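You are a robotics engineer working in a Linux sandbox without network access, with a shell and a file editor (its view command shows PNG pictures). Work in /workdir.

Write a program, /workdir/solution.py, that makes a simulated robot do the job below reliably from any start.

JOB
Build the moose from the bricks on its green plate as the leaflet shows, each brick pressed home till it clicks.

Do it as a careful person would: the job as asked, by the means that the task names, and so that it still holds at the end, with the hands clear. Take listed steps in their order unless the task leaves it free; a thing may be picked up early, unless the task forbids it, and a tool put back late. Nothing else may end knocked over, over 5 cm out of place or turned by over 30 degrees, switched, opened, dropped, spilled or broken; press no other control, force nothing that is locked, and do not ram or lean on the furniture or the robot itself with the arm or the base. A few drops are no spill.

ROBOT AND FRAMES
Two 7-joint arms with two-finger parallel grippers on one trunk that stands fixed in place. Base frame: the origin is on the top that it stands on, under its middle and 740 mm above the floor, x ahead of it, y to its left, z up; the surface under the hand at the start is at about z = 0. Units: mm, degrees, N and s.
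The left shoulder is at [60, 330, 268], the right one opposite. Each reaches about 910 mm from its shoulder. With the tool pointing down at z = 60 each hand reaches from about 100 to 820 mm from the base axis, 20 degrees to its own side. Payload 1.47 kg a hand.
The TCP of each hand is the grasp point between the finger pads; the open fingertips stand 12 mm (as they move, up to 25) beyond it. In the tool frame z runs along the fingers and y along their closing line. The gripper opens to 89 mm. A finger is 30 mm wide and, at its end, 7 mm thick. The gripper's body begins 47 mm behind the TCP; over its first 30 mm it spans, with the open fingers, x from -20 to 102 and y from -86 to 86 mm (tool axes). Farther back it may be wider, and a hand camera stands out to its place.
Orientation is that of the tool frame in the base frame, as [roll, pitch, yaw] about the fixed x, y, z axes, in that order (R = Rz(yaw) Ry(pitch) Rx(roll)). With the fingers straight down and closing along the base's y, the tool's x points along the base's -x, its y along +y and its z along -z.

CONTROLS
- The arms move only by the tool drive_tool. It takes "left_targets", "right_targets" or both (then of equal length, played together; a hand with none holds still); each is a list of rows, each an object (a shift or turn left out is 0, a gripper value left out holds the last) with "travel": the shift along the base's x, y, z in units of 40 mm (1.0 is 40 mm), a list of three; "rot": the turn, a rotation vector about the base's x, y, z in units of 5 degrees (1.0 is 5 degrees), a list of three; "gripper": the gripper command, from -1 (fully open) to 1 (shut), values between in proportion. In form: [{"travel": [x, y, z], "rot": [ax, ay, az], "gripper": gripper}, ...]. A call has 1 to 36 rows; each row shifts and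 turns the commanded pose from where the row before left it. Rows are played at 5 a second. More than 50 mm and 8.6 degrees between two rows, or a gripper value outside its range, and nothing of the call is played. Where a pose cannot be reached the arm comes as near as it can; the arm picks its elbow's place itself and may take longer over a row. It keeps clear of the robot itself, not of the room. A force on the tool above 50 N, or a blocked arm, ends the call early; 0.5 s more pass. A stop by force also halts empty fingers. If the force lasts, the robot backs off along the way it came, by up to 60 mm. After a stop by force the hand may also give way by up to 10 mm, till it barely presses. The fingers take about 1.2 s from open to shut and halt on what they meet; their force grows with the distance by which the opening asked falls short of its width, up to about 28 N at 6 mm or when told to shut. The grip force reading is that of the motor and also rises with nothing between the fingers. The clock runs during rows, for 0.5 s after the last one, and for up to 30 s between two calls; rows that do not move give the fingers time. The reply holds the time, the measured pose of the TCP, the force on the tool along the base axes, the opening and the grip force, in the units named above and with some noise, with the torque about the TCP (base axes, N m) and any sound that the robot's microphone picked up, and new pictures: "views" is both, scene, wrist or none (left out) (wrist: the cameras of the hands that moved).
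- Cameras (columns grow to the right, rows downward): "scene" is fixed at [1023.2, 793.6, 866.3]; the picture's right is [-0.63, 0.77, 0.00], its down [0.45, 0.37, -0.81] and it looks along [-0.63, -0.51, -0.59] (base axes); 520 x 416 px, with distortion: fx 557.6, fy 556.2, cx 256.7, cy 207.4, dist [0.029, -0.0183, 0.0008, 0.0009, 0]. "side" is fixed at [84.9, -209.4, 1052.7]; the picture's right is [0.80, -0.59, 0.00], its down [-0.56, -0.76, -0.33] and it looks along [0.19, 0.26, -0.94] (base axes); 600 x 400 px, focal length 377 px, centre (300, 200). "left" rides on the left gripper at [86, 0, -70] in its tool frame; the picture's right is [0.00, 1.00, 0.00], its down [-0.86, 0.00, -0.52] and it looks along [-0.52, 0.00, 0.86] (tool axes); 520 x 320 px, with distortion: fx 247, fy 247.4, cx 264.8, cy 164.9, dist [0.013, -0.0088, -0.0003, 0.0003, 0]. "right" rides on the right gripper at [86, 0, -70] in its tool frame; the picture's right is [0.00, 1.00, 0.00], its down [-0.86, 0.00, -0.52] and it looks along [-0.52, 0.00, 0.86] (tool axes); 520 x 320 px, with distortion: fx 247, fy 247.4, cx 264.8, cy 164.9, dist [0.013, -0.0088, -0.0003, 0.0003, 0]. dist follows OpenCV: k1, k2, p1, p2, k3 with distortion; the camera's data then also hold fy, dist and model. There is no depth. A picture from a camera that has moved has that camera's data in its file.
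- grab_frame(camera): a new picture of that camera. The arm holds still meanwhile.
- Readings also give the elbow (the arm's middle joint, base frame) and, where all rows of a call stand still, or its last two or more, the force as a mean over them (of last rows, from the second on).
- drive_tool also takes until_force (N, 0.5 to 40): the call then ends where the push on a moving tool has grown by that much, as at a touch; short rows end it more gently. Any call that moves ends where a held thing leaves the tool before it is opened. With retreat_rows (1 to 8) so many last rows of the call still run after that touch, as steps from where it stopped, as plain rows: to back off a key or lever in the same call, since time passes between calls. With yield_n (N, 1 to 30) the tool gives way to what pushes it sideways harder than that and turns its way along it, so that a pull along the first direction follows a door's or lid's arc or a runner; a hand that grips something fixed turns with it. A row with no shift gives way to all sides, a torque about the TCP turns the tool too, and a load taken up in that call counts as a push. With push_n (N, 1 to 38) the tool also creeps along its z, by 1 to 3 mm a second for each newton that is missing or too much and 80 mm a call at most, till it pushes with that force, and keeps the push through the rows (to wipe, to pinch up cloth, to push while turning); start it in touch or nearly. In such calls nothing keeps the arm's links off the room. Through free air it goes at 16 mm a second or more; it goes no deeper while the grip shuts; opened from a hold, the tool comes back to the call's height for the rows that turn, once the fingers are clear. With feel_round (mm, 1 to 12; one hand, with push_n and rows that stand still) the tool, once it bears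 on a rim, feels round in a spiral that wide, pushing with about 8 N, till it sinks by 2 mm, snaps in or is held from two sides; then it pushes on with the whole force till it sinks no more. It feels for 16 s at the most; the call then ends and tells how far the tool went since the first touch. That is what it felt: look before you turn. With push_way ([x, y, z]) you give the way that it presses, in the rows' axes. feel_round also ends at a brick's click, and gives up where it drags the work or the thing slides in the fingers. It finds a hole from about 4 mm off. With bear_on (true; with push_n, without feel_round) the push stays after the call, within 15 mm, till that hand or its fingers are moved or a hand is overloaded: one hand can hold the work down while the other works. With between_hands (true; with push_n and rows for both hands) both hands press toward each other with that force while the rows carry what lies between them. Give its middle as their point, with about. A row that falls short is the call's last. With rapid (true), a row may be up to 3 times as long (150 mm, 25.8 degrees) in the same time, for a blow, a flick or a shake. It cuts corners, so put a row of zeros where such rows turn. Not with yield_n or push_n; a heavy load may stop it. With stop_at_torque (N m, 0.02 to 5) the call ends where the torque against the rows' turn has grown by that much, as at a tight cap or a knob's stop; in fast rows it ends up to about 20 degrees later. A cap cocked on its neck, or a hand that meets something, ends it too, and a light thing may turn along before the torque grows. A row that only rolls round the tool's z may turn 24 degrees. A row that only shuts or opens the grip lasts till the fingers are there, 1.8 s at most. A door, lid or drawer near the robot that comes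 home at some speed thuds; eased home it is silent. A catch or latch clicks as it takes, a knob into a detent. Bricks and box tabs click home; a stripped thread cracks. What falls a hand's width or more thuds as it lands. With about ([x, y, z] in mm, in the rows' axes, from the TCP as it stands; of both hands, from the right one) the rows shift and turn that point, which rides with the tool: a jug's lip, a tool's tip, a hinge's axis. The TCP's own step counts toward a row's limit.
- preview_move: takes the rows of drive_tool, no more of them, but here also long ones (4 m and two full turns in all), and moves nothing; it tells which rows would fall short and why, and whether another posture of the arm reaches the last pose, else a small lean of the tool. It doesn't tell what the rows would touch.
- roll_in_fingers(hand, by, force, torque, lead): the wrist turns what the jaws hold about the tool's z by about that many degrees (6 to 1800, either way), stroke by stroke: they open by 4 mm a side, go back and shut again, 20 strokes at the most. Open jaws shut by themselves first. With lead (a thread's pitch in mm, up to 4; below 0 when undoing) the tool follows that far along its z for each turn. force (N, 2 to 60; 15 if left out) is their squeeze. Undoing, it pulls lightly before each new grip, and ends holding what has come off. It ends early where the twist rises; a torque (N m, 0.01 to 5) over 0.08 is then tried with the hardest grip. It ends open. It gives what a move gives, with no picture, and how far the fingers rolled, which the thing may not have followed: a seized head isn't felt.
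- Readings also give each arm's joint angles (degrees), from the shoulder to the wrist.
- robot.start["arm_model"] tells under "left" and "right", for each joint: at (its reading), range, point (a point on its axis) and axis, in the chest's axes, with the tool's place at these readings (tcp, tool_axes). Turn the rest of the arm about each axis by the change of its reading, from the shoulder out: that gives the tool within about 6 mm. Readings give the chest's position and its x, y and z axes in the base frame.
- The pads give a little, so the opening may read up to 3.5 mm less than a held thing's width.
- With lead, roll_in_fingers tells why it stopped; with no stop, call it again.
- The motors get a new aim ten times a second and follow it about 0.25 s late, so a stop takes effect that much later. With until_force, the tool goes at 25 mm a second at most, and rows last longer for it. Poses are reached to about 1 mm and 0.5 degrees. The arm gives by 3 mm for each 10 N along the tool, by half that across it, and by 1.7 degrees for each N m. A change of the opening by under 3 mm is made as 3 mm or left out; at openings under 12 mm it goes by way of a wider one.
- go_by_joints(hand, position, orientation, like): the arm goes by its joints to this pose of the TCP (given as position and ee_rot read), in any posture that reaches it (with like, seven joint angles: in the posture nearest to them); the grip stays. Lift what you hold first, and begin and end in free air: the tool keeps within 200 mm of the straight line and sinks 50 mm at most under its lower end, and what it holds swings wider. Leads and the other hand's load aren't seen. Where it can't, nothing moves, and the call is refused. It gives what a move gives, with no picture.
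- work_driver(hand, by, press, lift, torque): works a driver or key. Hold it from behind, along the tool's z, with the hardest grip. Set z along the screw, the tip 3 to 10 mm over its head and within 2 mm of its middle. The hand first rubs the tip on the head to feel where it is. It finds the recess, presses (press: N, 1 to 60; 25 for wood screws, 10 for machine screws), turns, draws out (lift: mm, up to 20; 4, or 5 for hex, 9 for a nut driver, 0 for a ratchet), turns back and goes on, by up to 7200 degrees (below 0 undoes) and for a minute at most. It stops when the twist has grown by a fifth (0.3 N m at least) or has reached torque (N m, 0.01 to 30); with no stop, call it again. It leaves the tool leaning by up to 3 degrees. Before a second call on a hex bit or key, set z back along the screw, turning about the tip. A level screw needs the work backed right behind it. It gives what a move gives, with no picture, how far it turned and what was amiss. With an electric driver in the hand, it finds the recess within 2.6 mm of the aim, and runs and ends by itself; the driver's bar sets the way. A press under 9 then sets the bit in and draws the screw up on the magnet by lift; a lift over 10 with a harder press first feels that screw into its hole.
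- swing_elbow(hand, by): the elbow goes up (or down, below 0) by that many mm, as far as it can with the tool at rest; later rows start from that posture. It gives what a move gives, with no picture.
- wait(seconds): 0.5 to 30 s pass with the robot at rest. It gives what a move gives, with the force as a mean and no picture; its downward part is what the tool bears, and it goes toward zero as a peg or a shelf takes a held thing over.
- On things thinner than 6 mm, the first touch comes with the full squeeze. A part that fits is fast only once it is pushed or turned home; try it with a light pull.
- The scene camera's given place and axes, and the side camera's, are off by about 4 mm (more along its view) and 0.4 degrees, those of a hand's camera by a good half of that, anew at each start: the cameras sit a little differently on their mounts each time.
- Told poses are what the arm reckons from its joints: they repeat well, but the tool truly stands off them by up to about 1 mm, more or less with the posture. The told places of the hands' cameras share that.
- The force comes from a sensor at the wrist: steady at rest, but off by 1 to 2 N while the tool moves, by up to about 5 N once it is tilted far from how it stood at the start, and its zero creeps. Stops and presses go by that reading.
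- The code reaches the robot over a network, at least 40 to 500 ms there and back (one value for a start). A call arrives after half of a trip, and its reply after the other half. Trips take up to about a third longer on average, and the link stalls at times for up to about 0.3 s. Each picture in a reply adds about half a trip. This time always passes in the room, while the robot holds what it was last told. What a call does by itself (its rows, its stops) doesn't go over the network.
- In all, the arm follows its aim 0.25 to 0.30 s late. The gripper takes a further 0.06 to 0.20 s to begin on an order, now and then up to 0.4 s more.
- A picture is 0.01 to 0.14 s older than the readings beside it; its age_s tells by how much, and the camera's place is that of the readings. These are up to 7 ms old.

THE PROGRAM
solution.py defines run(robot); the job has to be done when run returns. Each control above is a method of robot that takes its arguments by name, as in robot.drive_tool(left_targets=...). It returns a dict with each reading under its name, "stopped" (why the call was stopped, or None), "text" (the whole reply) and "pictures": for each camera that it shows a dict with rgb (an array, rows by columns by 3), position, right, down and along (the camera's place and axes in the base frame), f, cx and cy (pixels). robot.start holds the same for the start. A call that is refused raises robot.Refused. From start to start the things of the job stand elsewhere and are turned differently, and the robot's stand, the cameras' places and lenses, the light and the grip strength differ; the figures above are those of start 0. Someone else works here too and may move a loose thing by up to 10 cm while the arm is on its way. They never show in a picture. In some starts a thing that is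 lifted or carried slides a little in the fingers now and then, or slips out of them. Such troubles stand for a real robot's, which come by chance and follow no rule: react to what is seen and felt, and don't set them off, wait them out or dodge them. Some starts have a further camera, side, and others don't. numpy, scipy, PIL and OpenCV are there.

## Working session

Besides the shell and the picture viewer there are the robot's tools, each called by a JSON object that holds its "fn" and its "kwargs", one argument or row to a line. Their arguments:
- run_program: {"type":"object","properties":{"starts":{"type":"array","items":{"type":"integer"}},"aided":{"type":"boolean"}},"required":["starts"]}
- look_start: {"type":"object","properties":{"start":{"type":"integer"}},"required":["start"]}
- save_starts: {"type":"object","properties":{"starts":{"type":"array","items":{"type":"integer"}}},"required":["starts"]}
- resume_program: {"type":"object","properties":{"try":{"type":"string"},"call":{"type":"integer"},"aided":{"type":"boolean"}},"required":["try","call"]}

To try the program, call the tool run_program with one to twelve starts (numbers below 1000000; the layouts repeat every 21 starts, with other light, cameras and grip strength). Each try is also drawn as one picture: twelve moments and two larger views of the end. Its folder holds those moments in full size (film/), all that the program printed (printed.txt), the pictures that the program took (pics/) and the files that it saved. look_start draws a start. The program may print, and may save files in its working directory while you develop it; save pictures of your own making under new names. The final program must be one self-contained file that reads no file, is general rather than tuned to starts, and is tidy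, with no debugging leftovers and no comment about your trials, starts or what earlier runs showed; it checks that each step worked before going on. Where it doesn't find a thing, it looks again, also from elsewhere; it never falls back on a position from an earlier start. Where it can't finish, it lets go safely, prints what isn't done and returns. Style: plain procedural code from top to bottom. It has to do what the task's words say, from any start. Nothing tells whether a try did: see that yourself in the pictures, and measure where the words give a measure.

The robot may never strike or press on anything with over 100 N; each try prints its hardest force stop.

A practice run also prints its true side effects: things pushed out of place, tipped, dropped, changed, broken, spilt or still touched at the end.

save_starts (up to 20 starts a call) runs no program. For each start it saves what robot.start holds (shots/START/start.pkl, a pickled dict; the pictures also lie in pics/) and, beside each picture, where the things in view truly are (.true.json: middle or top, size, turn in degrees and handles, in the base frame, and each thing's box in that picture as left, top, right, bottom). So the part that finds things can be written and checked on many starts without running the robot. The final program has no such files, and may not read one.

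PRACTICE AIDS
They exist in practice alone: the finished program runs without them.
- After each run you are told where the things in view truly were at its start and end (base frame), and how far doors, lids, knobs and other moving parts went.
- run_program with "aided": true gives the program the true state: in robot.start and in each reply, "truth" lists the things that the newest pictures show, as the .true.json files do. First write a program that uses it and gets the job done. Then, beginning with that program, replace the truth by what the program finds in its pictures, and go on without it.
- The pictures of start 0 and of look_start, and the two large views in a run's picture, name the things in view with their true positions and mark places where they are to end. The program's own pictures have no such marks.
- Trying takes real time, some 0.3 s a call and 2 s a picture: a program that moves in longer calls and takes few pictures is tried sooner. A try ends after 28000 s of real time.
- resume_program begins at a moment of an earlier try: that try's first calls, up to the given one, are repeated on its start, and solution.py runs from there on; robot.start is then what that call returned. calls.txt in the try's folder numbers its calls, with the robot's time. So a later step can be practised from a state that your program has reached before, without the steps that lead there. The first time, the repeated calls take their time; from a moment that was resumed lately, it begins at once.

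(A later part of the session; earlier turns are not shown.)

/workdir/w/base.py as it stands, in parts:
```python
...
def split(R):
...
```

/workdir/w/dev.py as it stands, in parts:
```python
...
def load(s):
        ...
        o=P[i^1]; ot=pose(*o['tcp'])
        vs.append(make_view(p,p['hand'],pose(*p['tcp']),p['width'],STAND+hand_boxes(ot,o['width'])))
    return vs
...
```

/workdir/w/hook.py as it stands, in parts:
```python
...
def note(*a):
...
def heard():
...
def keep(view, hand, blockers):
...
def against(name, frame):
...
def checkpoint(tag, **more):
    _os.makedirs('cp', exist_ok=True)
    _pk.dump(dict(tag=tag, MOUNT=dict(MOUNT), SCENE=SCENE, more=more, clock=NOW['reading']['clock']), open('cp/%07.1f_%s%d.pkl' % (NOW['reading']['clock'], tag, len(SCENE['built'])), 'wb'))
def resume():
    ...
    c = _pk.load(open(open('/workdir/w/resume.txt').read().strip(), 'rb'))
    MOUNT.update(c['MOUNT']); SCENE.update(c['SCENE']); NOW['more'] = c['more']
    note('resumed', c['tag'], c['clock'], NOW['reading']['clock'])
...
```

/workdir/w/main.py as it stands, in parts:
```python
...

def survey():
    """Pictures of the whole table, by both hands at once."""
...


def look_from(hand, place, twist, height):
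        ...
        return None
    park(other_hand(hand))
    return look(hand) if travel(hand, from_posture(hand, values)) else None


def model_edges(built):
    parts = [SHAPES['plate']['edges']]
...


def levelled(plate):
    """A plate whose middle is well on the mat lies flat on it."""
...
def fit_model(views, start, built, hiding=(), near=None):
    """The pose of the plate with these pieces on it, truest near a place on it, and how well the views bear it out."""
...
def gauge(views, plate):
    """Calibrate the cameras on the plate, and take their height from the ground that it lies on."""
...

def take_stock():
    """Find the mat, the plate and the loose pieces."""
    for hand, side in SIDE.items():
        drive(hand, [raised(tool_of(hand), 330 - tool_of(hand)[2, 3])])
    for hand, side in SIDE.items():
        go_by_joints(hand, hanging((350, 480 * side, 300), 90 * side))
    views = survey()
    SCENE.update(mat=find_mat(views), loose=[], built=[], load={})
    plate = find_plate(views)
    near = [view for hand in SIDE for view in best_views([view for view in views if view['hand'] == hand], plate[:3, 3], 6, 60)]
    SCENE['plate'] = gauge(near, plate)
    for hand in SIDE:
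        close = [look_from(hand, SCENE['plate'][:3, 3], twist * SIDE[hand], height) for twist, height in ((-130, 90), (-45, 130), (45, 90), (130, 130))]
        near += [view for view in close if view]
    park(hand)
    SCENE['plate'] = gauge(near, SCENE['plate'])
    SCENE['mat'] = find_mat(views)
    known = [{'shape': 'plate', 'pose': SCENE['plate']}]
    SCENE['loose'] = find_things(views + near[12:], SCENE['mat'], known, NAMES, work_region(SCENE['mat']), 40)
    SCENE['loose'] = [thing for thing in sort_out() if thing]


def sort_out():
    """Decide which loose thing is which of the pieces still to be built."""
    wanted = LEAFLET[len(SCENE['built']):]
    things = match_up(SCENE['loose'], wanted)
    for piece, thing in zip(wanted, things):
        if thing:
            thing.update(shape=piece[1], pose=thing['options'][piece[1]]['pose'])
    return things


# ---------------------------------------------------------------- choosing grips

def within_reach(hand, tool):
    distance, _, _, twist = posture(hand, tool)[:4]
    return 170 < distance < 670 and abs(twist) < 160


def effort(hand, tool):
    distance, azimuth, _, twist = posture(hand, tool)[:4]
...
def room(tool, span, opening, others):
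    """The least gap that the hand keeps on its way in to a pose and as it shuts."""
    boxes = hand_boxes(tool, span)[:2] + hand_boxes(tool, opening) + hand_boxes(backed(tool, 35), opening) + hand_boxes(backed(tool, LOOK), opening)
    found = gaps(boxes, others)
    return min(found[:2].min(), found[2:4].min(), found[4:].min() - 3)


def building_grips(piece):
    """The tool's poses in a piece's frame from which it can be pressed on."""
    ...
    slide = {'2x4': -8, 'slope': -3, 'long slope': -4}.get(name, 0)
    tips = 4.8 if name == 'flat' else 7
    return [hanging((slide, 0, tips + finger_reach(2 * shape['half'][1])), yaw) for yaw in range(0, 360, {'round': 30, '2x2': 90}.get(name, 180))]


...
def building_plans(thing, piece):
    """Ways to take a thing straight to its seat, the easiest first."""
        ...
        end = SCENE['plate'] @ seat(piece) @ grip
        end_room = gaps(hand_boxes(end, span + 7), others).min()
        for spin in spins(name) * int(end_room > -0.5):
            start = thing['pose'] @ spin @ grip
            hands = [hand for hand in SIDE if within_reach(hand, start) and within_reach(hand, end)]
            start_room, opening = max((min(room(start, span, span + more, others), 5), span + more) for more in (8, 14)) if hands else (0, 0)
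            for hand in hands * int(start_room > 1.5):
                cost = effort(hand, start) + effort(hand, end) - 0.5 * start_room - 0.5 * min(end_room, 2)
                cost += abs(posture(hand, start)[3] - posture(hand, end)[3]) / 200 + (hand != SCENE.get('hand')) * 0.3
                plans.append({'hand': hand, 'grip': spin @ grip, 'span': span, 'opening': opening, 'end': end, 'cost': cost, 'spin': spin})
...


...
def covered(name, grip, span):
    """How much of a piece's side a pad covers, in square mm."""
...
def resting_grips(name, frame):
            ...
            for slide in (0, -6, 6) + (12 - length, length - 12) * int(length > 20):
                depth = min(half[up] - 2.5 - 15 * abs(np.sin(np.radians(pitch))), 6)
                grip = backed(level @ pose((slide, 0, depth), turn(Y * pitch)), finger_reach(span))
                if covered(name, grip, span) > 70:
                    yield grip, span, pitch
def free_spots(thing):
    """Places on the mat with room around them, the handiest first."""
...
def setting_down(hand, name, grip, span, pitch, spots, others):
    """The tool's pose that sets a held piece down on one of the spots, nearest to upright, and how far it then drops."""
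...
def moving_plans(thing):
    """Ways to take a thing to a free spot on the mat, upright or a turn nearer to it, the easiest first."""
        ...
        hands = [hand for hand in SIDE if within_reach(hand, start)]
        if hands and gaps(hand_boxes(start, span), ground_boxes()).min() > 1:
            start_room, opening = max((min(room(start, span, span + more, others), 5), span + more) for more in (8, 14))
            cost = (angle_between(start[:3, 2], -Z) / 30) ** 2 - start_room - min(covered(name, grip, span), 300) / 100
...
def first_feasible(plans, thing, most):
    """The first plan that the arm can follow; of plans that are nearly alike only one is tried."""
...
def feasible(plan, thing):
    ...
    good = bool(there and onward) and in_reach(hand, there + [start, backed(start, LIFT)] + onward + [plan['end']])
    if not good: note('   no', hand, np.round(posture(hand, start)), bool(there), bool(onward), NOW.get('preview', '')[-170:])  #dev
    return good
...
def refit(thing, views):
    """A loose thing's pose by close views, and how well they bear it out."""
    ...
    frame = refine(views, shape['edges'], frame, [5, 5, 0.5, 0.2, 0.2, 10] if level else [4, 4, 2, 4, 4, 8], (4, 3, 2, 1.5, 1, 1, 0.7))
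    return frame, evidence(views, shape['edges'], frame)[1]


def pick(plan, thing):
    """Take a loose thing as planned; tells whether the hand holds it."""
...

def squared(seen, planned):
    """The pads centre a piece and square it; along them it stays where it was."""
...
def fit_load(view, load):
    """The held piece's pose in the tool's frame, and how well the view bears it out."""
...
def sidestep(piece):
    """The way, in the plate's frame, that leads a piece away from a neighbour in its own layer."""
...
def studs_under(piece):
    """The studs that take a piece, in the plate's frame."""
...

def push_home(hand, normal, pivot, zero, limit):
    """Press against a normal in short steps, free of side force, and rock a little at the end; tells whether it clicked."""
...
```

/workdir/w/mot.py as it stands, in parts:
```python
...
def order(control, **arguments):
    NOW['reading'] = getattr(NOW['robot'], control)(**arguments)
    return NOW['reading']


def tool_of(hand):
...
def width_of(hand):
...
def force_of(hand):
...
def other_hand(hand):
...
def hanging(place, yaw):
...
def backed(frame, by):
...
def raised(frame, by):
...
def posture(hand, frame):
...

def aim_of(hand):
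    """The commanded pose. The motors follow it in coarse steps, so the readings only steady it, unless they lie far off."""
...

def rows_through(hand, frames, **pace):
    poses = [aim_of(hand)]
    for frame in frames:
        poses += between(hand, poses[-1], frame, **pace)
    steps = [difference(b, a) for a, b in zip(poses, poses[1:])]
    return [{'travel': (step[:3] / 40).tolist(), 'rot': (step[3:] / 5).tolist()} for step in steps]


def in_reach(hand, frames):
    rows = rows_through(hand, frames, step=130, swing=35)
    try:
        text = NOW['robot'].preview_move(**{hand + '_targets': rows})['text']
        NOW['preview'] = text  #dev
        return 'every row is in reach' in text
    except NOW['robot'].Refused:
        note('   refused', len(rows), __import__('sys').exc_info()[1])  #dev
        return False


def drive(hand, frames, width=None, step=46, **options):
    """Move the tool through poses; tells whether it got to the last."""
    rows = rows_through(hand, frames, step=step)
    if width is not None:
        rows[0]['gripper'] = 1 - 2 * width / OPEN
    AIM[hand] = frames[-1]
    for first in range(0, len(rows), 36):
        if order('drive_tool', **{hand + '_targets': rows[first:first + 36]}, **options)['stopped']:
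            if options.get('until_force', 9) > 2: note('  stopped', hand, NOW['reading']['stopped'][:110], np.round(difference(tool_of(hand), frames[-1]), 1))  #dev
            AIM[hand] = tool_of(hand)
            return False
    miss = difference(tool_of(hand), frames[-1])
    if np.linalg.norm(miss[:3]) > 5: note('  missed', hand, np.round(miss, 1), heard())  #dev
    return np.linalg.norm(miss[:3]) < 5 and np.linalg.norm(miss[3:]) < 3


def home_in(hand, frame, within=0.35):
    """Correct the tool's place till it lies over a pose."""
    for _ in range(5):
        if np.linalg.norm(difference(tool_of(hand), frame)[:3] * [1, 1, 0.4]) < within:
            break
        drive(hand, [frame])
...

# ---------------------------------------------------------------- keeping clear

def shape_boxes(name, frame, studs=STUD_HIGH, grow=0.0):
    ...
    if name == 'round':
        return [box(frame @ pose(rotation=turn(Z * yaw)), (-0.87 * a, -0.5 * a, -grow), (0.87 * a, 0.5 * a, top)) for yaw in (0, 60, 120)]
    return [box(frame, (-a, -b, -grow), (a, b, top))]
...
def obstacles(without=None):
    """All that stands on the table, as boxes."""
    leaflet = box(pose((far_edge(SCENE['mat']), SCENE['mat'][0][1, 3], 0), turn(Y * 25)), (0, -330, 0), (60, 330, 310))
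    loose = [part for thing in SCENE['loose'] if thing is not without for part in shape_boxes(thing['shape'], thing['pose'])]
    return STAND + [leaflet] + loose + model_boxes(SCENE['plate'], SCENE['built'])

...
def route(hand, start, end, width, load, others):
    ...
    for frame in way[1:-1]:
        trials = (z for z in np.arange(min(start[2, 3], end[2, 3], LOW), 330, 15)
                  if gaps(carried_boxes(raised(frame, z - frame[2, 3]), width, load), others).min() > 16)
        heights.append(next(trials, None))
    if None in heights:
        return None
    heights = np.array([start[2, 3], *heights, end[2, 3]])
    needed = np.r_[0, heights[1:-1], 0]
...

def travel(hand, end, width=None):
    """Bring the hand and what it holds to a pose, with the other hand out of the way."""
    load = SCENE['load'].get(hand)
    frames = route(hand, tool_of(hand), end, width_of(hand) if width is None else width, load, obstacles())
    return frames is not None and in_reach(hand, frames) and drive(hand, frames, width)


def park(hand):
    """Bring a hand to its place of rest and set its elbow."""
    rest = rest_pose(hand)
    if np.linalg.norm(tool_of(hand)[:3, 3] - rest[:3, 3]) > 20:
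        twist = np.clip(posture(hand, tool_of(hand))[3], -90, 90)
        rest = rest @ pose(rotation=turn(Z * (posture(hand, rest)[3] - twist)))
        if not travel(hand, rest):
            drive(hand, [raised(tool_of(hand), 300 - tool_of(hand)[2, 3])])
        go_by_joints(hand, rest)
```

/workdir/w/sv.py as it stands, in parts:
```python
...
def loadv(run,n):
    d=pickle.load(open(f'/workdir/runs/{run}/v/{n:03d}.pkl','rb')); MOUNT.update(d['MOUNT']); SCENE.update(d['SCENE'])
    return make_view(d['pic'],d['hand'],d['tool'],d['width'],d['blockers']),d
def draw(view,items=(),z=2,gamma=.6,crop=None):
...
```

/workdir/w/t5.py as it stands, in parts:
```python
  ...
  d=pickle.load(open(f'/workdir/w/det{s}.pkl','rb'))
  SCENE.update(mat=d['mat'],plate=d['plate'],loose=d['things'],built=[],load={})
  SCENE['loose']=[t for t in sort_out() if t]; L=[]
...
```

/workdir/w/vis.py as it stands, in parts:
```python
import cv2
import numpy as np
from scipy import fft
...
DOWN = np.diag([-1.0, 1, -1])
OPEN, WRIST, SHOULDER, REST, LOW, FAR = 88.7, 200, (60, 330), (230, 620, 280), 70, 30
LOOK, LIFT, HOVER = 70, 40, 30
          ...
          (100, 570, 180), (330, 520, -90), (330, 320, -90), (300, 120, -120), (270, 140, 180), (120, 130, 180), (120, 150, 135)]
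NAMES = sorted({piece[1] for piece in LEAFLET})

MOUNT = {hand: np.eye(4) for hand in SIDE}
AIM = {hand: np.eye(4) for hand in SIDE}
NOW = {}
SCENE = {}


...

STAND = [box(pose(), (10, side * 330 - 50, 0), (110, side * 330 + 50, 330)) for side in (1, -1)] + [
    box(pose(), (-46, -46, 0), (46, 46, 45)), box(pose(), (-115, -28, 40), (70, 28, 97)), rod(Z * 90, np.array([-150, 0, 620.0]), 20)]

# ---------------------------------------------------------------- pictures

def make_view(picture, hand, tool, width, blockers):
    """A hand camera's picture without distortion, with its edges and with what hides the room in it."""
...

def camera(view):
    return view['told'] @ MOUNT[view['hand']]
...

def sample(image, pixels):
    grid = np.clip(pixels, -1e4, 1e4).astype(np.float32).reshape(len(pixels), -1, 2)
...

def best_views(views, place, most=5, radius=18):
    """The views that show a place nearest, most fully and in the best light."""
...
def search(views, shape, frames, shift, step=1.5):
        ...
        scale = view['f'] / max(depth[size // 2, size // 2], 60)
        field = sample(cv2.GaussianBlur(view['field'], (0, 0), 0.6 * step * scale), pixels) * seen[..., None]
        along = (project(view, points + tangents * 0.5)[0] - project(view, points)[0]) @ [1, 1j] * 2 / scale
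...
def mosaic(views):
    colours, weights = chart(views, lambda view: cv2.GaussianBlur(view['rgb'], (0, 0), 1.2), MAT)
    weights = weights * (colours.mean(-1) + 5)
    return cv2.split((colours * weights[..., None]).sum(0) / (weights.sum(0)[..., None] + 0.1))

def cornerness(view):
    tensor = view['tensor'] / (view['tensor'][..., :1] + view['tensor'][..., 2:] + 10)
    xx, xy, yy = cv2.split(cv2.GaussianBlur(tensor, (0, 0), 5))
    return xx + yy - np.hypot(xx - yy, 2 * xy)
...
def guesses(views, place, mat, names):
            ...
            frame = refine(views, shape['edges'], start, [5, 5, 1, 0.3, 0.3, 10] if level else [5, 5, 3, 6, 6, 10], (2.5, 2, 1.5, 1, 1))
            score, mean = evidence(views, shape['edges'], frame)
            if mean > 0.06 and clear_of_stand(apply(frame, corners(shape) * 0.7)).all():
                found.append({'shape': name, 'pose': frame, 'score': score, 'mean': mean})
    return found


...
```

```bash
cd /workdir/w; df -h /workdir | tail -1; python3 - <<'E'
s=open('vis.py').read()
# lighter views, separate shading
a=s.index("def make_view("); b=s.index("def camera(view)")
s=s[:a]+'''def make_view(picture, hand, tool):
    """A hand camera's picture without distortion, with its edges."""
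    f, cx, cy = picture['f'], picture['cx'], picture['cy']
    size = picture['rgb'].shape[1::-1]
    lens = np.array([[f, 0, cx], [0, picture.get('fy', f), cy], [0, 0, 1]])
    maps = cv2.initUndistortRectifyMap(lens, np.array(picture.get('dist', np.zeros(5)), float), None,
                                       np.array([[f, 0, cx], [0, f, cy], [0, 0, 1]]), size, cv2.CV_32FC1)
    rgb = cv2.remap(picture['rgb'].astype(np.float32), *maps, cv2.INTER_CUBIC, borderMode=cv2.BORDER_REPLICATE).clip(0, 255)
    smooth, level = cv2.GaussianBlur(rgb, (0, 0), 0.6), cv2.GaussianBlur(rgb, (0, 0), 2.5) + 14
    gx, gy = (cv2.Scharr(smooth, -1, *way) / 32 / level for way in ((1, 0), (0, 1)))
    tensor = np.dstack([(gx * gx).mean(2), (gx * gy).mean(2), (gy * gy).mean(2)])
    dimness = (level ** -2).mean(2)
    grain = np.percentile((tensor[..., 0] + tensor[..., 2]) / dimness, 20)
    tensor /= (0.022 ** 2 + 4 * grain * dimness)[..., None]
    field = np.dstack([tensor[..., 0] - tensor[..., 2], 2 * tensor[..., 1]]) / (tensor[..., :1] + tensor[..., 2:] + 1)
    axes = Rotation.from_matrix(np.c_[picture['right'], picture['down'], picture['along']]).as_matrix()
    return {'hand': hand, 'tool': tool, 'told': pose(picture['position'], axes), 'f': f, 'centre': np.array([cx, cy]),
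            'rgb': rgb.astype(np.uint8), 'tensor': tensor.astype(np.float16), 'field': field.astype(np.float16),
            'depth': np.full(rgb.shape[:2], 1e4, np.float16)}


def screened(view, boxes):
    """The view with what lies behind these boxes counted as unseen."""
    eye, size = camera(view), view['depth'].shape
    rows, columns = np.mgrid[1:size[0]:2, 1:size[1]:2]
    rays = np.c_[(np.c_[columns.ravel(), rows.ravel()] - view['centre']) / view['f'], np.ones(rows.size)] @ eye[:3, :3].T
    depth = first_hit(eye[:3, 3], rays, boxes).reshape(rows.shape).clip(0, 1e4).astype(np.float32)
    depth = cv2.resize(cv2.erode(depth, np.ones((5, 5))), size[::-1], interpolation=cv2.INTER_NEAREST)
    return dict(view, depth=np.minimum(view['depth'], depth).astype(np.float16))


'''+s[b:]
a=s.index("def sample("); b=s.index("def best_views(")
s=s[:a]+'''def sample(image, pixels, blur=0.0):
    grid = np.clip(pixels, 0, np.array(image.shape[1::-1]) - 1).reshape(len(pixels), -1, 2)
    low, high = (grid.min((0, 1)) - 3 * blur).clip(0).astype(int), (grid.max((0, 1)) + 3 * blur).astype(int) + 2
    patch = image[low[1]:high[1], low[0]:high[0]].astype(np.float32)
    if blur:
        patch = cv2.GaussianBlur(patch, (0, 0), blur)
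    values = cv2.remap(patch, (grid - low).astype(np.float32), None, cv2.INTER_LINEAR, borderMode=cv2.BORDER_REPLICATE)
    return values.reshape(pixels.shape[:-1] + image.shape[2:])


'''+s[b:]
s=s.replace("field = sample(cv2.GaussianBlur(view['field'], (0, 0), 0.6 * step * scale), pixels) * seen[..., None]","field = sample(view['field'], pixels, 0.6 * step * scale) * seen[..., None]")
s=s.replace("lambda view: cv2.GaussianBlur(view['rgb'], (0, 0), 1.2), MAT)","lambda view: cv2.GaussianBlur(view['rgb'], (0, 0), 1.2), MAT)")
s=s.replace("""    tensor = view['tensor'] / (view['tensor'][..., :1] + view['tensor'][..., 2:] + 10)
""","""    tensor = view['tensor'].astype(np.float32)
    tensor /= tensor[..., :1] + tensor[..., 2:] + 10
""")
s=s.replace("""    return (colours * weights""","""    return (colours * weights""")
s=s.replace("""    return cv2.split((colours * weights[..., None]).sum(0) / (weights.sum(0)[..., None] + 0.1))""","""    return cv2.split(np.einsum('vxyc,vxy->xyc', colours, weights) / (weights.sum(0)[..., None] + 0.1))""")
a=s.index("STAND = ["); b=s.index("# ---------------------------------------------------------------- pictures")
s=s[:a]+'''def drum(frame, radius, low, high):
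    """An upright cylinder as four boxes."""
    return [box(frame @ pose(rotation=turn(Z * yaw)), (-0.93 * radius, -0.39 * radius, low), (0.93 * radius, 0.39 * radius, high))
            for yaw in (0, 45, 90, 135)]


def stand_boxes():
    boxes = drum(pose(), 51, 0, 45) + [box(pose(), (-115, -28, 40), (70, 28, 97)), rod(Z * 90, np.array([-150, 0, 620.0]), 20)]
    for side in SIDE.values():
        foot = pose((SHOULDER[0], SHOULDER[1] * side, 0))
        boxes += drum(foot, 53, 0, 330) + drum(foot, 65, 0, 11) + [box(foot, (-100, -40, 0), (0, 40, 60))]
    return boxes


STAND = stand_boxes()


'''+s[b:]
s=s.replace("(230, 620, 280), 70, 30","(230, 620, 280), 76, 30")
open('vis.py','w').write(s)

s=open('mot.py').read()
a=s.index("def aim_of("); b=s.index("# ---------------------------------------------------------------- keeping clear")
s=s[:a]+'''def rows_through(hand, frames, **pace):
    poses = [AIM[hand]]
    for frame in frames:
        poses += between(hand, poses[-1], frame, **pace)
    steps = [difference(b, a) for a, b in zip(poses, poses[1:])]
    return [{'travel': (step[:3] / 40).tolist(), 'rot': (step[3:] / 5).tolist()} for step in steps]


def in_reach(hand, frames):
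    try:
        text = NOW['robot'].preview_move(**{hand + '_targets': rows_through(hand, frames, step=130, swing=35)})['text']
    except NOW['robot'].Refused:
        note('   refused', __import__('sys').exc_info()[1])  #dev
        return False
    NOW['preview'] = text  #dev
    return 'every row is in reach' in text


def command(hand, frames, width=None, step=46, **options):
    """Send the tool through poses; tells whether nothing stopped it."""
    rows = rows_through(hand, frames, step=step)
    if width is not None:
        rows[0]['gripper'] = 1 - 2 * width / OPEN
    for first in range(0, len(rows), 36):
        if order('drive_tool', **{hand + '_targets': rows[first:first + 36]}, **options)['stopped']:
            if options.get('until_force', 9) > 2: note('  stopped', hand, NOW['reading']['stopped'][:90], np.round(difference(tool_of(hand), frames[-1]), 1))  #dev
            AIM[hand] = tool_of(hand)
            return False
    AIM[hand] = frames[-1]
    return True


def drive(hand, frames, width=None, step=46, **options):
    """Move the tool through poses in free air; tells whether it got to the last."""
    if not command(hand, frames, width, step, **options):
        return False
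    miss = difference(tool_of(hand), frames[-1])
    if np.linalg.norm(miss[:3]) < 4 and np.linalg.norm(miss[3:]) < 2:
        return True
    note('  missed', hand, np.round(miss, 1), heard())  #dev
    AIM[hand] = tool_of(hand)
    return False


def steady(hand):
    """The motors follow their aim in coarse steps, so a reading at rest only draws the reckoned aim part of the way."""
    AIM[hand] = nudged(AIM[hand], 0.45 * difference(tool_of(hand), AIM[hand]))


def home_in(hand, frame):
    """Correct the tool's place till it lies over a pose."""
    for _ in range(4):
        if np.linalg.norm(difference(tool_of(hand), frame)[:2]) < 0.45:
            break
        steady(hand)
        drive(hand, [frame])


def set_width(hand, width):
    order('drive_tool', **{hand + '_targets': [{'gripper': 1 - 2 * width / OPEN}]})


def go_by_joints(hand, frame):
    """Take a pose with the elbow up and in line with the hand."""
    _, azimuth, _, twist = posture(hand, frame)[:4]
    try:
        order('go_by_joints', hand=hand, position=frame[:3, 3].tolist(),
              orientation=Rotation.from_matrix(frame[:3, :3]).as_euler('xyz', degrees=True).tolist(),
              like=[-SIDE[hand] * azimuth, -15, 0, 125, 0, 70, SIDE[hand] * twist])
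    except NOW['robot'].Refused:
        note('  joints refused', __import__('sys').exc_info()[1])  #dev
        return
    AIM[hand] = tool_of(hand)


def snapshot(hand):
    other = other_hand(hand)
    view = make_view(NOW['reading']['pictures'][hand], hand, tool_of(hand))
    blockers = hand_boxes(tool_of(hand), width_of(hand))[:6] + hand_boxes(tool_of(other), width_of(other)) + STAND
    keep(view, hand, blockers)  #dev
    return screened(view, blockers)


def look(hand):
    order('drive_tool', **{hand + '_targets': [{}]}, views='wrist')
    steady(hand)
    return snapshot(hand)


'''+s[b:]
s=s.replace('''    NOW['reading'] = getattr(NOW['robot'], control)(**arguments)
''','''    NOW['reading'] = getattr(NOW['robot'], control)(**arguments)
    NOW['clicks'] += sum('click' in line for line in NOW['reading']['text'].splitlines() if line.startswith('heard'))
    if any(l.startswith('heard') and l != 'heard: click' for l in heard()): note('  ', heard())  #dev
''')
s=s.replace('''        return [box(frame @ pose(rotation=turn(Z * yaw)), (-0.87 * a, -0.5 * a, -grow), (0.87 * a, 0.5 * a, top)) for yaw in (0, 60, 120)]''','''        return drum(frame, a, -grow, top)''')
s=s.replace('''    """All that stands on the table, as boxes."""''','''    """The things on the table, as boxes."""''')
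s=s.replace("return STAND + [leaflet] + loose","return [leaflet] + loose")
s=s.replace('''        trials = (z for z in np.arange(min(start[2, 3], end[2, 3], LOW), 330, 15)
                  if gaps(carried_boxes(raised(frame, z - frame[2, 3]), width, load), others).min() > 16)
        heights.append(next(trials, None))
    if None in heights:
        return None
''','''        for height in range(LOW, 330, 15):
            boxes = carried_boxes(raised(frame, height - frame[2, 3]), width, load)
            if gaps(boxes, others).min() > 16 and gaps(boxes, STAND).min() > 2:
                heights.append(height)
                break
        else:
            return None
''')
a=s.index("def travel(")
s=s[:a]+'''def travel(hand, end, width=None):
    """Bring the hand and what it holds to a pose; tells whether it got there."""
    frames = route(hand, AIM[hand], end, width_of(hand) if width is None else width, SCENE['load'].get(hand), obstacles())
    return frames is not None and in_reach(hand, frames) and drive(hand, frames, width)


def park(hand):
    """Bring a hand to its place of rest and set its elbow."""
    values = posture(hand, hanging((REST[0], REST[1] * SIDE[hand], REST[2]), 0))
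    values[3] = np.clip(posture(hand, AIM[hand])[3], -100, 100)
    rest = from_posture(hand, values)
    if np.linalg.norm(AIM[hand][:3, 3] - rest[:3, 3]) > 20:
        if not travel(hand, rest):
            note('  park by joints', hand, NOW.get('preview', '')[-200:])  #dev
            drive(hand, [backed(AIM[hand], 60)])
            drive(hand, [raised(AIM[hand], max(REST[2] - AIM[hand][2, 3], 0))])
        go_by_joints(hand, rest)


def make_ready(hand):
    """Clear the way for a hand, and unwind its shoulder if it has to be."""
    park(other_hand(hand))
    if abs(NOW['reading'][hand + '_joint angles'][2]) > 70:
        note('  unwind', hand, NOW['reading'][hand + '_joint angles'])  #dev
        park(hand)
'''
open('mot.py','w').write(s)

s=open('main.py').read()
# ---- looking
a=s.index("def survey("); b=s.index("def model_edges(")
s=s[:a]+'''def survey(height):
    """Pictures of the whole table, by both hands at once."""
    views = []
    for hand, side in SIDE.items():
        go_by_joints(hand, hanging((350, 480 * side, 300), 90 * side))
    for x, y, yaw in SURVEY:
        ends = {hand: hanging((x, y * side, height), yaw * side) for hand, side in SIDE.items()}
        rows = {hand: rows_through(hand, [ends[hand]]) for hand in SIDE}
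        count = max(map(len, rows.values())) + 1
        for first in range(0, count, 36):
            order('drive_tool', **{hand + '_targets': (rows[hand] + [{}] * count)[first:min(first + 36, count)] for hand in SIDE},
                  views='wrist' if first + 36 >= count else 'none')
        for hand in SIDE:
            AIM[hand] = ends[hand] if np.abs(difference(tool_of(hand), ends[hand])).max() < 2 else tool_of(hand)
            views.append(snapshot(hand))
    return views


def views_of(place, outlooks, hands):
    """Pictures of a place, each from about a given side and height, as far as these hands get there."""
    views = []
    for yaw, height in outlooks:
        options = []
        for hand, more, away in product(hands, (0, 30, -30), (0, 70, 140)):
            tool = hanging(place * [1, 1, 0] + Z * height - turn(Z * (yaw + more)) @ X * away, yaw + more)
            boxes = carried_boxes(tool, OPEN, SCENE['load'].get(hand))
            if within_reach(hand, tool) and gaps(boxes, obstacles() + STAND).min() > 20:
                options.append((effort(hand, tool) / 3 + abs(more) / 20 + away / 50 + 2 * (hand != SCENE['hand']), hand, tool))
        for _, hand, tool in sorted(options, key=lambda option: option[0])[:4]:
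            make_ready(hand)
            if travel(hand, tool, None if hand in SCENE['load'] else OPEN):
                SCENE['hand'] = hand
                views.append(look(hand))
                break
    return views


'''+s[b:]
a=s.index("def take_stock("); b=s.index("def sort_out(")
s=s[:a]+'''def take_stock():
    """Find the mat, the plate and the loose pieces, and calibrate the cameras on the plate."""
    for hand in SIDE:
        drive(hand, [raised(AIM[hand], 330 - AIM[hand][2, 3])])
    views = survey(200)
    SCENE['mat'] = find_mat(views)
    plate = find_plate(views)
    near = [view for hand in SIDE for view in best_views([view for view in views if view['hand'] == hand], plate[:3, 3], 6, 60)]
    SCENE['plate'] = gauge(near, plate)
    close = []
    for hand in SIDE:
        azimuth = posture(hand, hanging(plate[:3, 3], 0))[1]
        close += views_of(plate[:3, 3], [(azimuth + 180 + twist * SIDE[hand], height) for twist, height in CALIBRATION], [hand])
    SCENE['plate'] = levelled(gauge(near + close, SCENE['plate']))
    SCENE['mat'] = find_mat(views)
    note('plate', np.round(SCENE['plate'][:3, 3], 1), against('plate', SCENE['plate']), len(close), [np.round(difference(MOUNT[h], pose()), 1).tolist() for h in SIDE])  #dev
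    update_loose(views + close, work_region(SCENE['mat']), 40)


def update_loose(views, region, tries):
    """Strike off the loose things that the views don't bear out, and add those that they show in a region."""
    bricks = model_boxes(SCENE['plate'], SCENE['built'], grow=2)[1:]
    views = [screened(view, bricks) for view in views] if bricks else views
    kept = []
    for thing in SCENE['loose']:
        showing = best_views(views, middle_of(SHAPES[thing['shape']], thing['pose']), 4)
        if len(showing) < 2 or refit(thing, showing)[1] > 0.12:
            kept.append(thing)
    known = kept + [{'shape': 'plate', 'pose': SCENE['plate']}]
    SCENE['loose'] = kept + find_things(views, SCENE['mat'], known, NAMES, region, tries)
    wanted = sort_out()
    note('  loose', len(kept), [(t['shape'], np.round(t['pose'][:3, 3]).astype(int).tolist(), round(t['pose'][2, 2], 1), round(t['mean'], 2)) for t in SCENE['loose'][len(kept):] if tries < 30 or t['mean'] < 0.2], 'missing', [k + len(SCENE['built']) for k, t in enumerate(wanted) if not t])  #dev
    SCENE['loose'] = [thing for thing in SCENE['loose'] if thing['mean'] > 0.25 or any(thing is other for other in wanted)]


def model_stands(views, hiding=(), near=None):
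    """Whether the views show the model about where it was; if so, its pose is brought up to date."""
    plate, mean = fit_model(views, SCENE['plate'], SCENE['built'], hiding, near)
    edges = model_edges(SCENE['built'])
    scores = [evidence(views, edges, frame, model_boxes(frame, SCENE['built'], studs=0, grow=-0.5) + list(hiding))[1]
              for frame in (plate @ pose(PITCH * way) for way in (0 * X, X, -X, Y, -Y))]
    note('  model', np.round(difference(plate, SCENE['plate']), 1), '%.2f' % mean, np.round(scores, 2), against('plate', plate))  #dev
    if mean < 0.13 or scores[0] < max(scores):
        return False
    SCENE['plate'] = levelled(plate)
    return True


def find_model(views):
    """Find the model anew; tells whether the views show it."""
    plate, edges = find_plate(views), model_edges(SCENE['built'])
    showing = best_views(views, plate[:3, 3], 4, 60)
    starts = [plate @ pose(PITCH * (i * X + j * Y), turn(Z * yaw)) for i, j, yaw in product((-1, 0, 1), (-1, 0, 1), (0, 180))]
    fits = [fit_model(showing, start, SCENE['built']) for start in starts] if showing else [(plate, 0)]
    plate, mean = max(fits, key=lambda fit: fit[1])
    note('  found model', np.round(difference(plate, SCENE['plate']), 1), '%.2f' % mean, against('plate', plate))  #dev
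    if mean > 0.13:
        SCENE['plate'] = levelled(plate)
    return mean > 0.13


def search_height():
    return 240 if len(SCENE['built']) > 11 else 190


def look_around(place, radius):
    """Look over a patch of the table again from three sides."""
    views = views_of(place, [(yaw, search_height()) for yaw in (180, 60, -60)], SIDE)
    if views:
        cells = grid_points(*AREA, CELL, 0)
        update_loose(views, work_region(SCENE['mat']) & (np.linalg.norm((cells - place)[..., :2], axis=-1) < radius), 10)


def look_everywhere():
    for hand in SIDE:
        park(hand)
    views = survey(search_height() + 10)
    if not model_stands(best_views(views, SCENE['plate'][:3, 3], 4, 60) or views):
        find_model(views)
    update_loose(views, work_region(SCENE['mat']), 25)


'''+s[b:]
s=s.replace("found = gaps(boxes, others)\n","found = gaps(boxes, others + STAND)\n")
s=s.replace("tips = 4.8 if name == 'flat' else 7","tips = 2.2 if name == 'flat' else 7")
s=s.replace("""        end_room = gaps(hand_boxes(end, span + 7), others).min()
""","""        end_room = gaps(hand_boxes(raised(end, 2.5 * (name == 'flat')), span + 7), others + STAND).min()
""")
s=s.replace("(hand != SCENE.get('hand')) * 0.3","(hand != SCENE['hand']) * 0.8")
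s=s.replace("""            start_room, opening = max((min(room(start, span, span + more, others), 5), span + more) for more in (8, 14)) if hands else (0, 0)
""","""            start_room, opening = opening_for(start, span, others) if hands else (0, 0)
""")
s=s.replace("""            start_room, opening = max((min(room(start, span, span + more, others), 5), span + more) for more in (8, 14))
""","""            start_room, opening = opening_for(start, span, others)
""")
s=s.replace('''def building_grips(''','''def opening_for(tool, span, others):
    """The room that the hand has at a grip, up to as much as it needs, and the opening that leaves it the most."""
    if gaps(hand_boxes(tool, span), ground_boxes()).min() < 0.5:
        return -1, span
    return max((min(room(tool, span, span + more, others), 5), span + more) for more in (8, 14))


def building_grips(''')
s=s.replace("        if hands and gaps(hand_boxes(start, span), ground_boxes()).min() > 1:\n","        if hands:\n")
s=s.replace("    park(other_hand(hand))\n    there = route(hand, tool_of(hand), above","    make_ready(hand)\n    there = route(hand, AIM[hand], above")
s=s.replace("covered(name, grip, span) > 70","covered(name, grip, span) > (15 if name == 'flat' else 70)")
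s=s.replace("depth = min(half[up] - 2.5 - 15","depth = min(half[up] - 2 - 15")
a=s.index("def pick("); b=s.index("def squared(")
s=s[:a]+'''def recognise(thing, view):
    """Bring a thing's pose and possible shapes up to date by a close view; tells whether it is still there."""
    view = screened(view, model_boxes(SCENE['plate'], SCENE['built'], grow=2)[1:])
    others = [other for other in SCENE['loose'] if other is not thing] + [{'shape': 'plate', 'pose': SCENE['plate']}]
    pool = guesses([view], middle_of(SHAPES[thing['shape']], thing['pose']), SCENE['mat'], NAMES)
    frame, mean, score = refit(thing, [view])
    pool.append({'shape': thing['shape'], 'pose': frame, 'score': 1.1 * score, 'mean': mean})
    seen = next((found for found in settle(pool, others) if overlap(found, thing)), None)
    note('  seen', np.round(difference(frame, thing['pose']), 1), '%.2f' % mean, against(thing['shape'], frame), seen and ' '.join('%s %.0f' % (k, o['score']) for k, o in list(seen['options'].items())[:3]))  #dev
    if seen is None or seen['mean'] < 0.12:
        return False
    if mean > 0.12:
        for name, option in seen['options'].items():
            option['score'] += 0.3 * thing['options'].get(name, {'score': 0})['score']
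    thing.update(max(seen['options'].values(), key=lambda option: option['score']), options=seen['options'])
    return True


def holding(hand):
    return hand in SCENE['load'] and width_of(hand) > SCENE['load'][hand]['span'] - 5


def pick(plan, thing):
    """Take a loose thing as planned; tells whether the hand holds it."""
    hand, name, expected = plan['hand'], thing['shape'], thing['pose']
    SCENE['hand'] = hand
    if not travel(hand, backed(expected @ plan['grip'], LOOK), plan['opening']):
        return False
    if not recognise(thing, look(hand)):
        forget(thing)
        look_around(expected[:3, 3], 150)
        return False
    wanted = sort_out()
    change = difference(thing['pose'], expected)
    if thing['shape'] != name or np.linalg.norm(change[:3]) > 6 or np.linalg.norm(change[3:]) > 8 or not any(thing is other for other in wanted):
        return False
    start = thing['pose'] @ plan['grip']
    if drive(hand, [backed(start, 24)]) and drive(hand, [start], step=5, until_force=4):
        set_width(hand, max(plan['span'] - 8, 0))
        if abs(width_of(hand) - plan['span'] + 1) > 1.5 or NOW['reading'][hand + '_gripper_force'] < 20 or len(SCENE['built']) == 0: note('  shut', width_of(hand), NOW['reading'][hand + '_gripper_force'], force_of(hand))  #dev
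        if abs(width_of(hand) - plan['span'] + 1) < 2.5:
            forget(thing)
            grip = squared(inverse(tool_of(hand)) @ thing['pose'], inverse(plan['grip']))
            SCENE['load'][hand] = dict(thing, grip=grip, span=plan['span'])
            return drive(hand, [backed(start, LIFT)], step=25)
        set_width(hand, plan['opening'])
    drive(hand, [backed(AIM[hand], 45)])
    forget(thing)
    look_around(expected[:3, 3], 80)
    return False


def forget(thing):
    SCENE['loose'] = [other for other in SCENE['loose'] if other is not thing]


'''+s[b:]
s=s.replace("""    return frame, evidence(views, shape['edges'], frame)[1]


def recognise""","""    score, mean = evidence(views, shape['edges'], frame)
    return frame, mean, score


def recognise""")
a=s.index("def push_home("); 
s=s[:a]+'''def push_home(hand, seated, pivot, limit, deepest=-np.inf):
    """Press toward a pose in short steps, free of side force, and rock a little at the end; tells whether it clicked."""
    normal, clicks = SCENE['plate'][:3, 2], NOW['clicks']
    start, zero = tool_of(hand)[:3, 3], force_of(hand)
    outward = turn(Z * posture(hand, seated)[1]) @ X
    rocks = [X, -X + Y, -X - Y, X - Y, X + Y, -X]
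    depth, slant = (start - seated[:3, 3]) @ normal + 1.5, 1.2
    log = []  #dev
    for _ in range(14):
        force, moved, rock = force_of(hand) - zero, tool_of(hand)[:3, 3] - start, np.zeros(3)
        height = (tool_of(hand) - seated)[:3, 3] @ normal
        if height < deepest:
            break
        if force @ normal > limit - 3:
            if not rocks or height > 2:
                break
            rock = 0.8 * rocks.pop(0)
        aside = 0.25 * force - 0.6 * moved - slant * outward
        step = aside - normal * (aside @ normal + depth)
        went = command(hand, [pose(pivot + step, turn(rock)) @ pose(-pivot) @ AIM[hand]], step=3.5)
        log.append('%.1f/%.0f' % ((tool_of(hand) - seated)[:3, 3] @ normal, (force_of(hand) - zero) @ normal) + 'r' * int(rock.any()))  #dev
        if NOW['clicks'] > clicks or not went:
            break
        depth = np.clip(0.5 * (limit - (force_of(hand) - zero) @ normal), 0, 3.4)
        slant = 0.25 * depth
    note('  push', ' '.join(log), 'CLICK' * (NOW['clicks'] - clicks), 'from', np.round((start - seated[:3, 3])[:2], 1), 'drift', np.round(tool_of(hand)[:2, 3] - start[:2], 1), np.round(force_of(hand)[:2], 1))  #dev
    command(hand, [pose(tool_of(hand)[:3, 3] + 0.15 * (force_of(hand) - zero) * [1, 1, 0], seated[:3, :3])], step=6)
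    return NOW['clicks'] > clicks


def push_limit(piece):
    return min(14 + 3.2 * len(studs_under(piece)), 42)


def press_on(plan, piece):
    """Carry the held piece to its seat and press it home; tells whether it is."""
    hand = plan['hand']
    load, target = SCENE['load'][hand], seat(piece)
    load['grip'] = load['grip'] @ plan['spin']

    def tool_at(height, aside=0.0):
        return SCENE['plate'] @ pose(Z * height + aside * sidestep(piece)) @ target @ inverse(load['grip'])

    def line_up(bearing):
        view = look(hand)
        grip, held = fit_load(view, load)
        note('  load', np.round(difference(grip, load['grip']), 1), '%.2f' % held)  #dev
        if not holding(hand) or not model_stands([view], shape_boxes(piece[1], view['tool'] @ grip, grow=0.5), target[:3, 3]):
            return False
        load['grip'] = pose(grip[:3, 3], load['grip'][:3, :3])
        if bearing:
            frame = view['tool'] @ load['grip']
            frame = raised(frame, STUD_HIGH - difference(frame, SCENE['plate'] @ target)[2])
            frame = refine([view], SHAPES[piece[1]]['edges'], frame, [2, 2, 0.05, 0.1, 0.1, 0.3], (1.5, 1, 1, 0.7))
            note('  bearing', np.round(difference(frame, SCENE['plate'] @ target), 1), np.round(difference(inverse(view['tool']) @ frame, load['grip']), 1))  #dev
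            load['grip'][:3, 3] = (inverse(view['tool']) @ frame)[:3, 3]
        return True

    if not travel(hand, tool_at(HOVER)) or not line_up(False):
        return False
    if sidestep(piece).any() and not (drive(hand, [tool_at(HOVER - 3, 2)]) and drive(hand, [tool_at(8, 2)], step=5, until_force=3)):
        return False
    checkpoint('press', plan=plan, piece=piece)  #dev
    for _ in range(4):
        if not drive(hand, [tool_at(7)], step=10):
            return False
        home_in(hand, tool_at(7))
        pivot = apply(SCENE['plate'], studs_under(piece).mean(0))
        home = push_home(hand, tool_at(0), pivot, push_limit(piece), 2.4 if piece[1] == 'flat' else -np.inf)
        if home or difference(tool_of(hand), tool_at(0))[2] < 2.8:
            set_width(hand, load['span'] + 7)
            del SCENE['load'][hand]
            drive(hand, [raised(AIM[hand], 35)], step=20)
            return home or thumb_press(hand, piece)
        if not line_up(True):
            return False
    return False


def thumb_press(hand, piece):
    """Press a piece that sits on its studs home with the fingertips; tells whether it clicked."""
    shape, frame = SHAPES[piece[1]], SCENE['plate'] @ seat(piece)
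    pivot = apply(SCENE['plate'], studs_under(piece).mean(0))
    width = 0 if piece[1] == 'round' else 12
    top = apply(frame, shape['studs'].mean(0)) if shape['sloped'] else pivot + frame[:3, 2] * shape['height']
    seated = backed(pose(top, AIM[hand][:3, :3]), STUD_HIGH + finger_reach(width))
    set_width(hand, width)
    return drive(hand, [backed(seated, 7)], step=10) and push_home(hand, seated, pivot, push_limit(piece) + 6) + (not drive(hand, [raised(AIM[hand], 35)], step=20)) * 0


def put_down(hand, end):
    """Set the held piece down on a free spot."""
    load = SCENE['load'][hand]
    shape = SHAPES[load['shape']]
    if not travel(hand, raised(end, HOVER)) or not drive(hand, [raised(end, 8)], step=20):
        return
    drive(hand, [raised(end, -3)], step=2, until_force=2)
    frame = tool_of(hand) @ load['grip']
    set_width(hand, load['span'] + 10)
    del SCENE['load'][hand]
    drive(hand, [backed(AIM[hand], LIFT)], step=20)
    load['pose'] = resting(shape, (end @ load['grip'])[:3, :3], middle_of(shape, frame), MAT)
    load['options'] = {load['shape']: dict(load['options'][load['shape']], pose=load['pose'], score=load['score'])}
    SCENE['loose'].append(load)


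def free_hand(hand):
    """After a step that failed: set down what the hand still holds, or look for what it has lost."""
    load = SCENE['load'][hand]
    drive(hand, [raised(AIM[hand], 30)], step=15)
    if holding(hand):
        tool = AIM[hand]
        load['pose'] = tool @ load['grip']
        pitch = np.degrees(np.arcsin(tool[2, 0]))
        end, _ = setting_down(hand, load['shape'], inverse(load['grip']), load['span'], -pitch, free_spots(load), obstacles())
        if end is not None:
            put_down(hand, end)
    if hand in SCENE['load'] and not holding(hand):
        note('  LOST', np.round(AIM[hand][:3, 3]))  #dev
        del SCENE['load'][hand]
        look_around(AIM[hand][:3, 3], 170)


def in_the_way(piece, thing):
    """A loose thing that keeps the fingers from a piece's seat, or None."""
    end = SCENE['plate'] @ seat(piece) @ building_grips(piece)[0]
    boxes = hand_boxes(end, 2 * SHAPES[piece[1]]['half'][1] + 7)[:6] + shape_boxes(piece[1], SCENE['plate'] @ seat(piece))
    return next((other for other in SCENE['loose'] if other is not thing and gaps(boxes, shape_boxes(other['shape'], other['pose'])).min() < 2), None)


def build(piece):
    """One piece of the leaflet; tells whether it is home."""
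    for _ in range(10):
        for hand in list(SCENE['load']):
            free_hand(hand)
        thing = sort_out()[0]
        if thing is None:
            look_everywhere()
            continue
        plan = first_feasible(building_plans(thing, piece), thing, 5)
        note(len(SCENE['built']), *piece[:2], np.round(thing['pose'][:3, 3]), plan and '%s %.1f' % (plan['hand'], plan['cost']), 't', NOW['reading']['clock'], int(_tm.time() - _T0))  #dev
        if plan:
            if pick(plan, thing) and press_on(plan, piece):
                return True
            continue
        thing = in_the_way(piece, thing) or thing
        plan = first_feasible(moving_plans(thing), thing, 25)
        if plan is None:
            return False
        note('  move', plan['hand'], np.round(posture(plan['hand'], thing['pose'] @ plan['grip'])), np.round(plan['end'][:3, 3]))  #dev
        if pick(plan, thing):
            put_down(plan['hand'], plan['end'])
    return False


def run(robot):
    NOW.update(robot=robot, reading=robot.start, clicks=0)
    AIM.update({hand: tool_of(hand) for hand in SIDE})
    SCENE.update(loose=[], built=[], load={}, hand='left')
    if not resume():  #dev
        take_stock()
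    for piece in LEAFLET[len(SCENE['built']):]:
        checkpoint('step')  #dev
        if not build(piece):
            print('Not done:', piece)
            break
        SCENE['built'].append(piece)
    for hand in SIDE:
        park(hand)
    final_check()  #dev
'''
s=s.replace("""    return drive(hand, [backed(seated, 7)], step=10) and push_home(hand, seated, pivot, push_limit(piece) + 6) + (not drive(hand, [raised(AIM[hand], 35)], step=20)) * 0
""","""    home = drive(hand, [backed(seated, 7)], step=10) and push_home(hand, seated, pivot, push_limit(piece) + 6)
    drive(hand, [raised(AIM[hand], 35)], step=20)
    return home
""")
s=s.replace("if not good: note('   no', hand, np.round(posture(hand, start)), bool(there), bool(onward), NOW.get('preview', '')[-170:])","if not good: note('   no', hand, np.round(posture(hand, start)), bool(there), bool(onward), NOW['preview'][NOW['preview'].find('(row'):][:70] if there and onward else '')")
open('main.py','w').write(s)
s=open('vis.py').read()
s=s.replace("import cv2\n","from itertools import product\n\nimport cv2\n",1)
s=s.replace("NAMES = sorted","CALIBRATION = [(-130, 100), (-45, 140), (45, 100), (130, 140)]\nNAMES = sorted")
s=s.replace("AIM = {hand: np.eye(4) for hand in SIDE}\nNOW = {}\nSCENE = {}\n","AIM, NOW, SCENE = {}, {}, {}\n")
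open('vis.py','w').write(s)
s=open('hook.py').read()
s=s.replace("MOUNT=dict(MOUNT), SCENE=SCENE, more=more","MOUNT=dict(MOUNT), AIM=AIM, SCENE=SCENE, more=more").replace("NOW['more'] = c['more']","NOW['more'] = c['more']; AIM.update(c.get('AIM', {}))")
s+='''def final_check():
    import resource
    note('END built', len(SCENE['built']), 'clock', NOW['reading']['clock'], 'real', int(_tm.time() - _T0), 'cpu', int(_tm.process_time()), 'MB', resource.getrusage(0).ru_maxrss // 1024)
'''
open('hook.py','w').write(s)
s=open('sv.py').read()
s=s.replace("return make_view(d['pic'],d['hand'],d['tool'],d['width'],d['blockers']),d","return screened(make_view(d['pic'],d['hand'],d['tool']),d['blockers']+hand_boxes(d['tool'],d['width'])[:6]),d")
open('sv.py','w').write(s)
s=open('dev.py').read()
s=s.replace("vs.append(make_view(p,p['hand'],pose(*p['tcp']),p['width'],STAND+hand_boxes(ot,o['width'])))","vs.append(screened(make_view(p,p['hand'],pose(*p['tcp'])),hand_boxes(pose(*p['tcp']),p['width'])[:6]+STAND+hand_boxes(ot,o['width'])))")
open('dev.py','w').write(s)
E
./mk.sh; export OMP_NUM_THREADS=1 OPENBLAS_NUM_THREADS=1; (/usr/bin/time -f %MKB python3 t4.py 20 > o0.txt 2>&1 &) ; sed -i "s/SCENE.update(mat=d\['mat'\]/SCENE.update(hand='left',mat=d['mat']/" t5.py; python3 t5.py | grep NONE; sleep 20; cat o0.txt
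```

```text
/dev/vda        252G  2.3G   79G   3% /
1 1:2x2[90, -234] r r201 l30; 4:2x2[164, -401] r r220 l31; 8:2x3[140, 198] r r542 l9; 9:2x4[-14, -212] l r490 l15; 15:slope[97, -30] l r394 l15; 18:round[138, 47] NONE
12 1:2x2[189, -271] r r210 l19; 12:2x2[191, 394] l r176 l14; 14:flat[276, -279] NONE
20 15:slope[84, 31] NONE
bash: line 776: /usr/bin/time: No such file or directory
```

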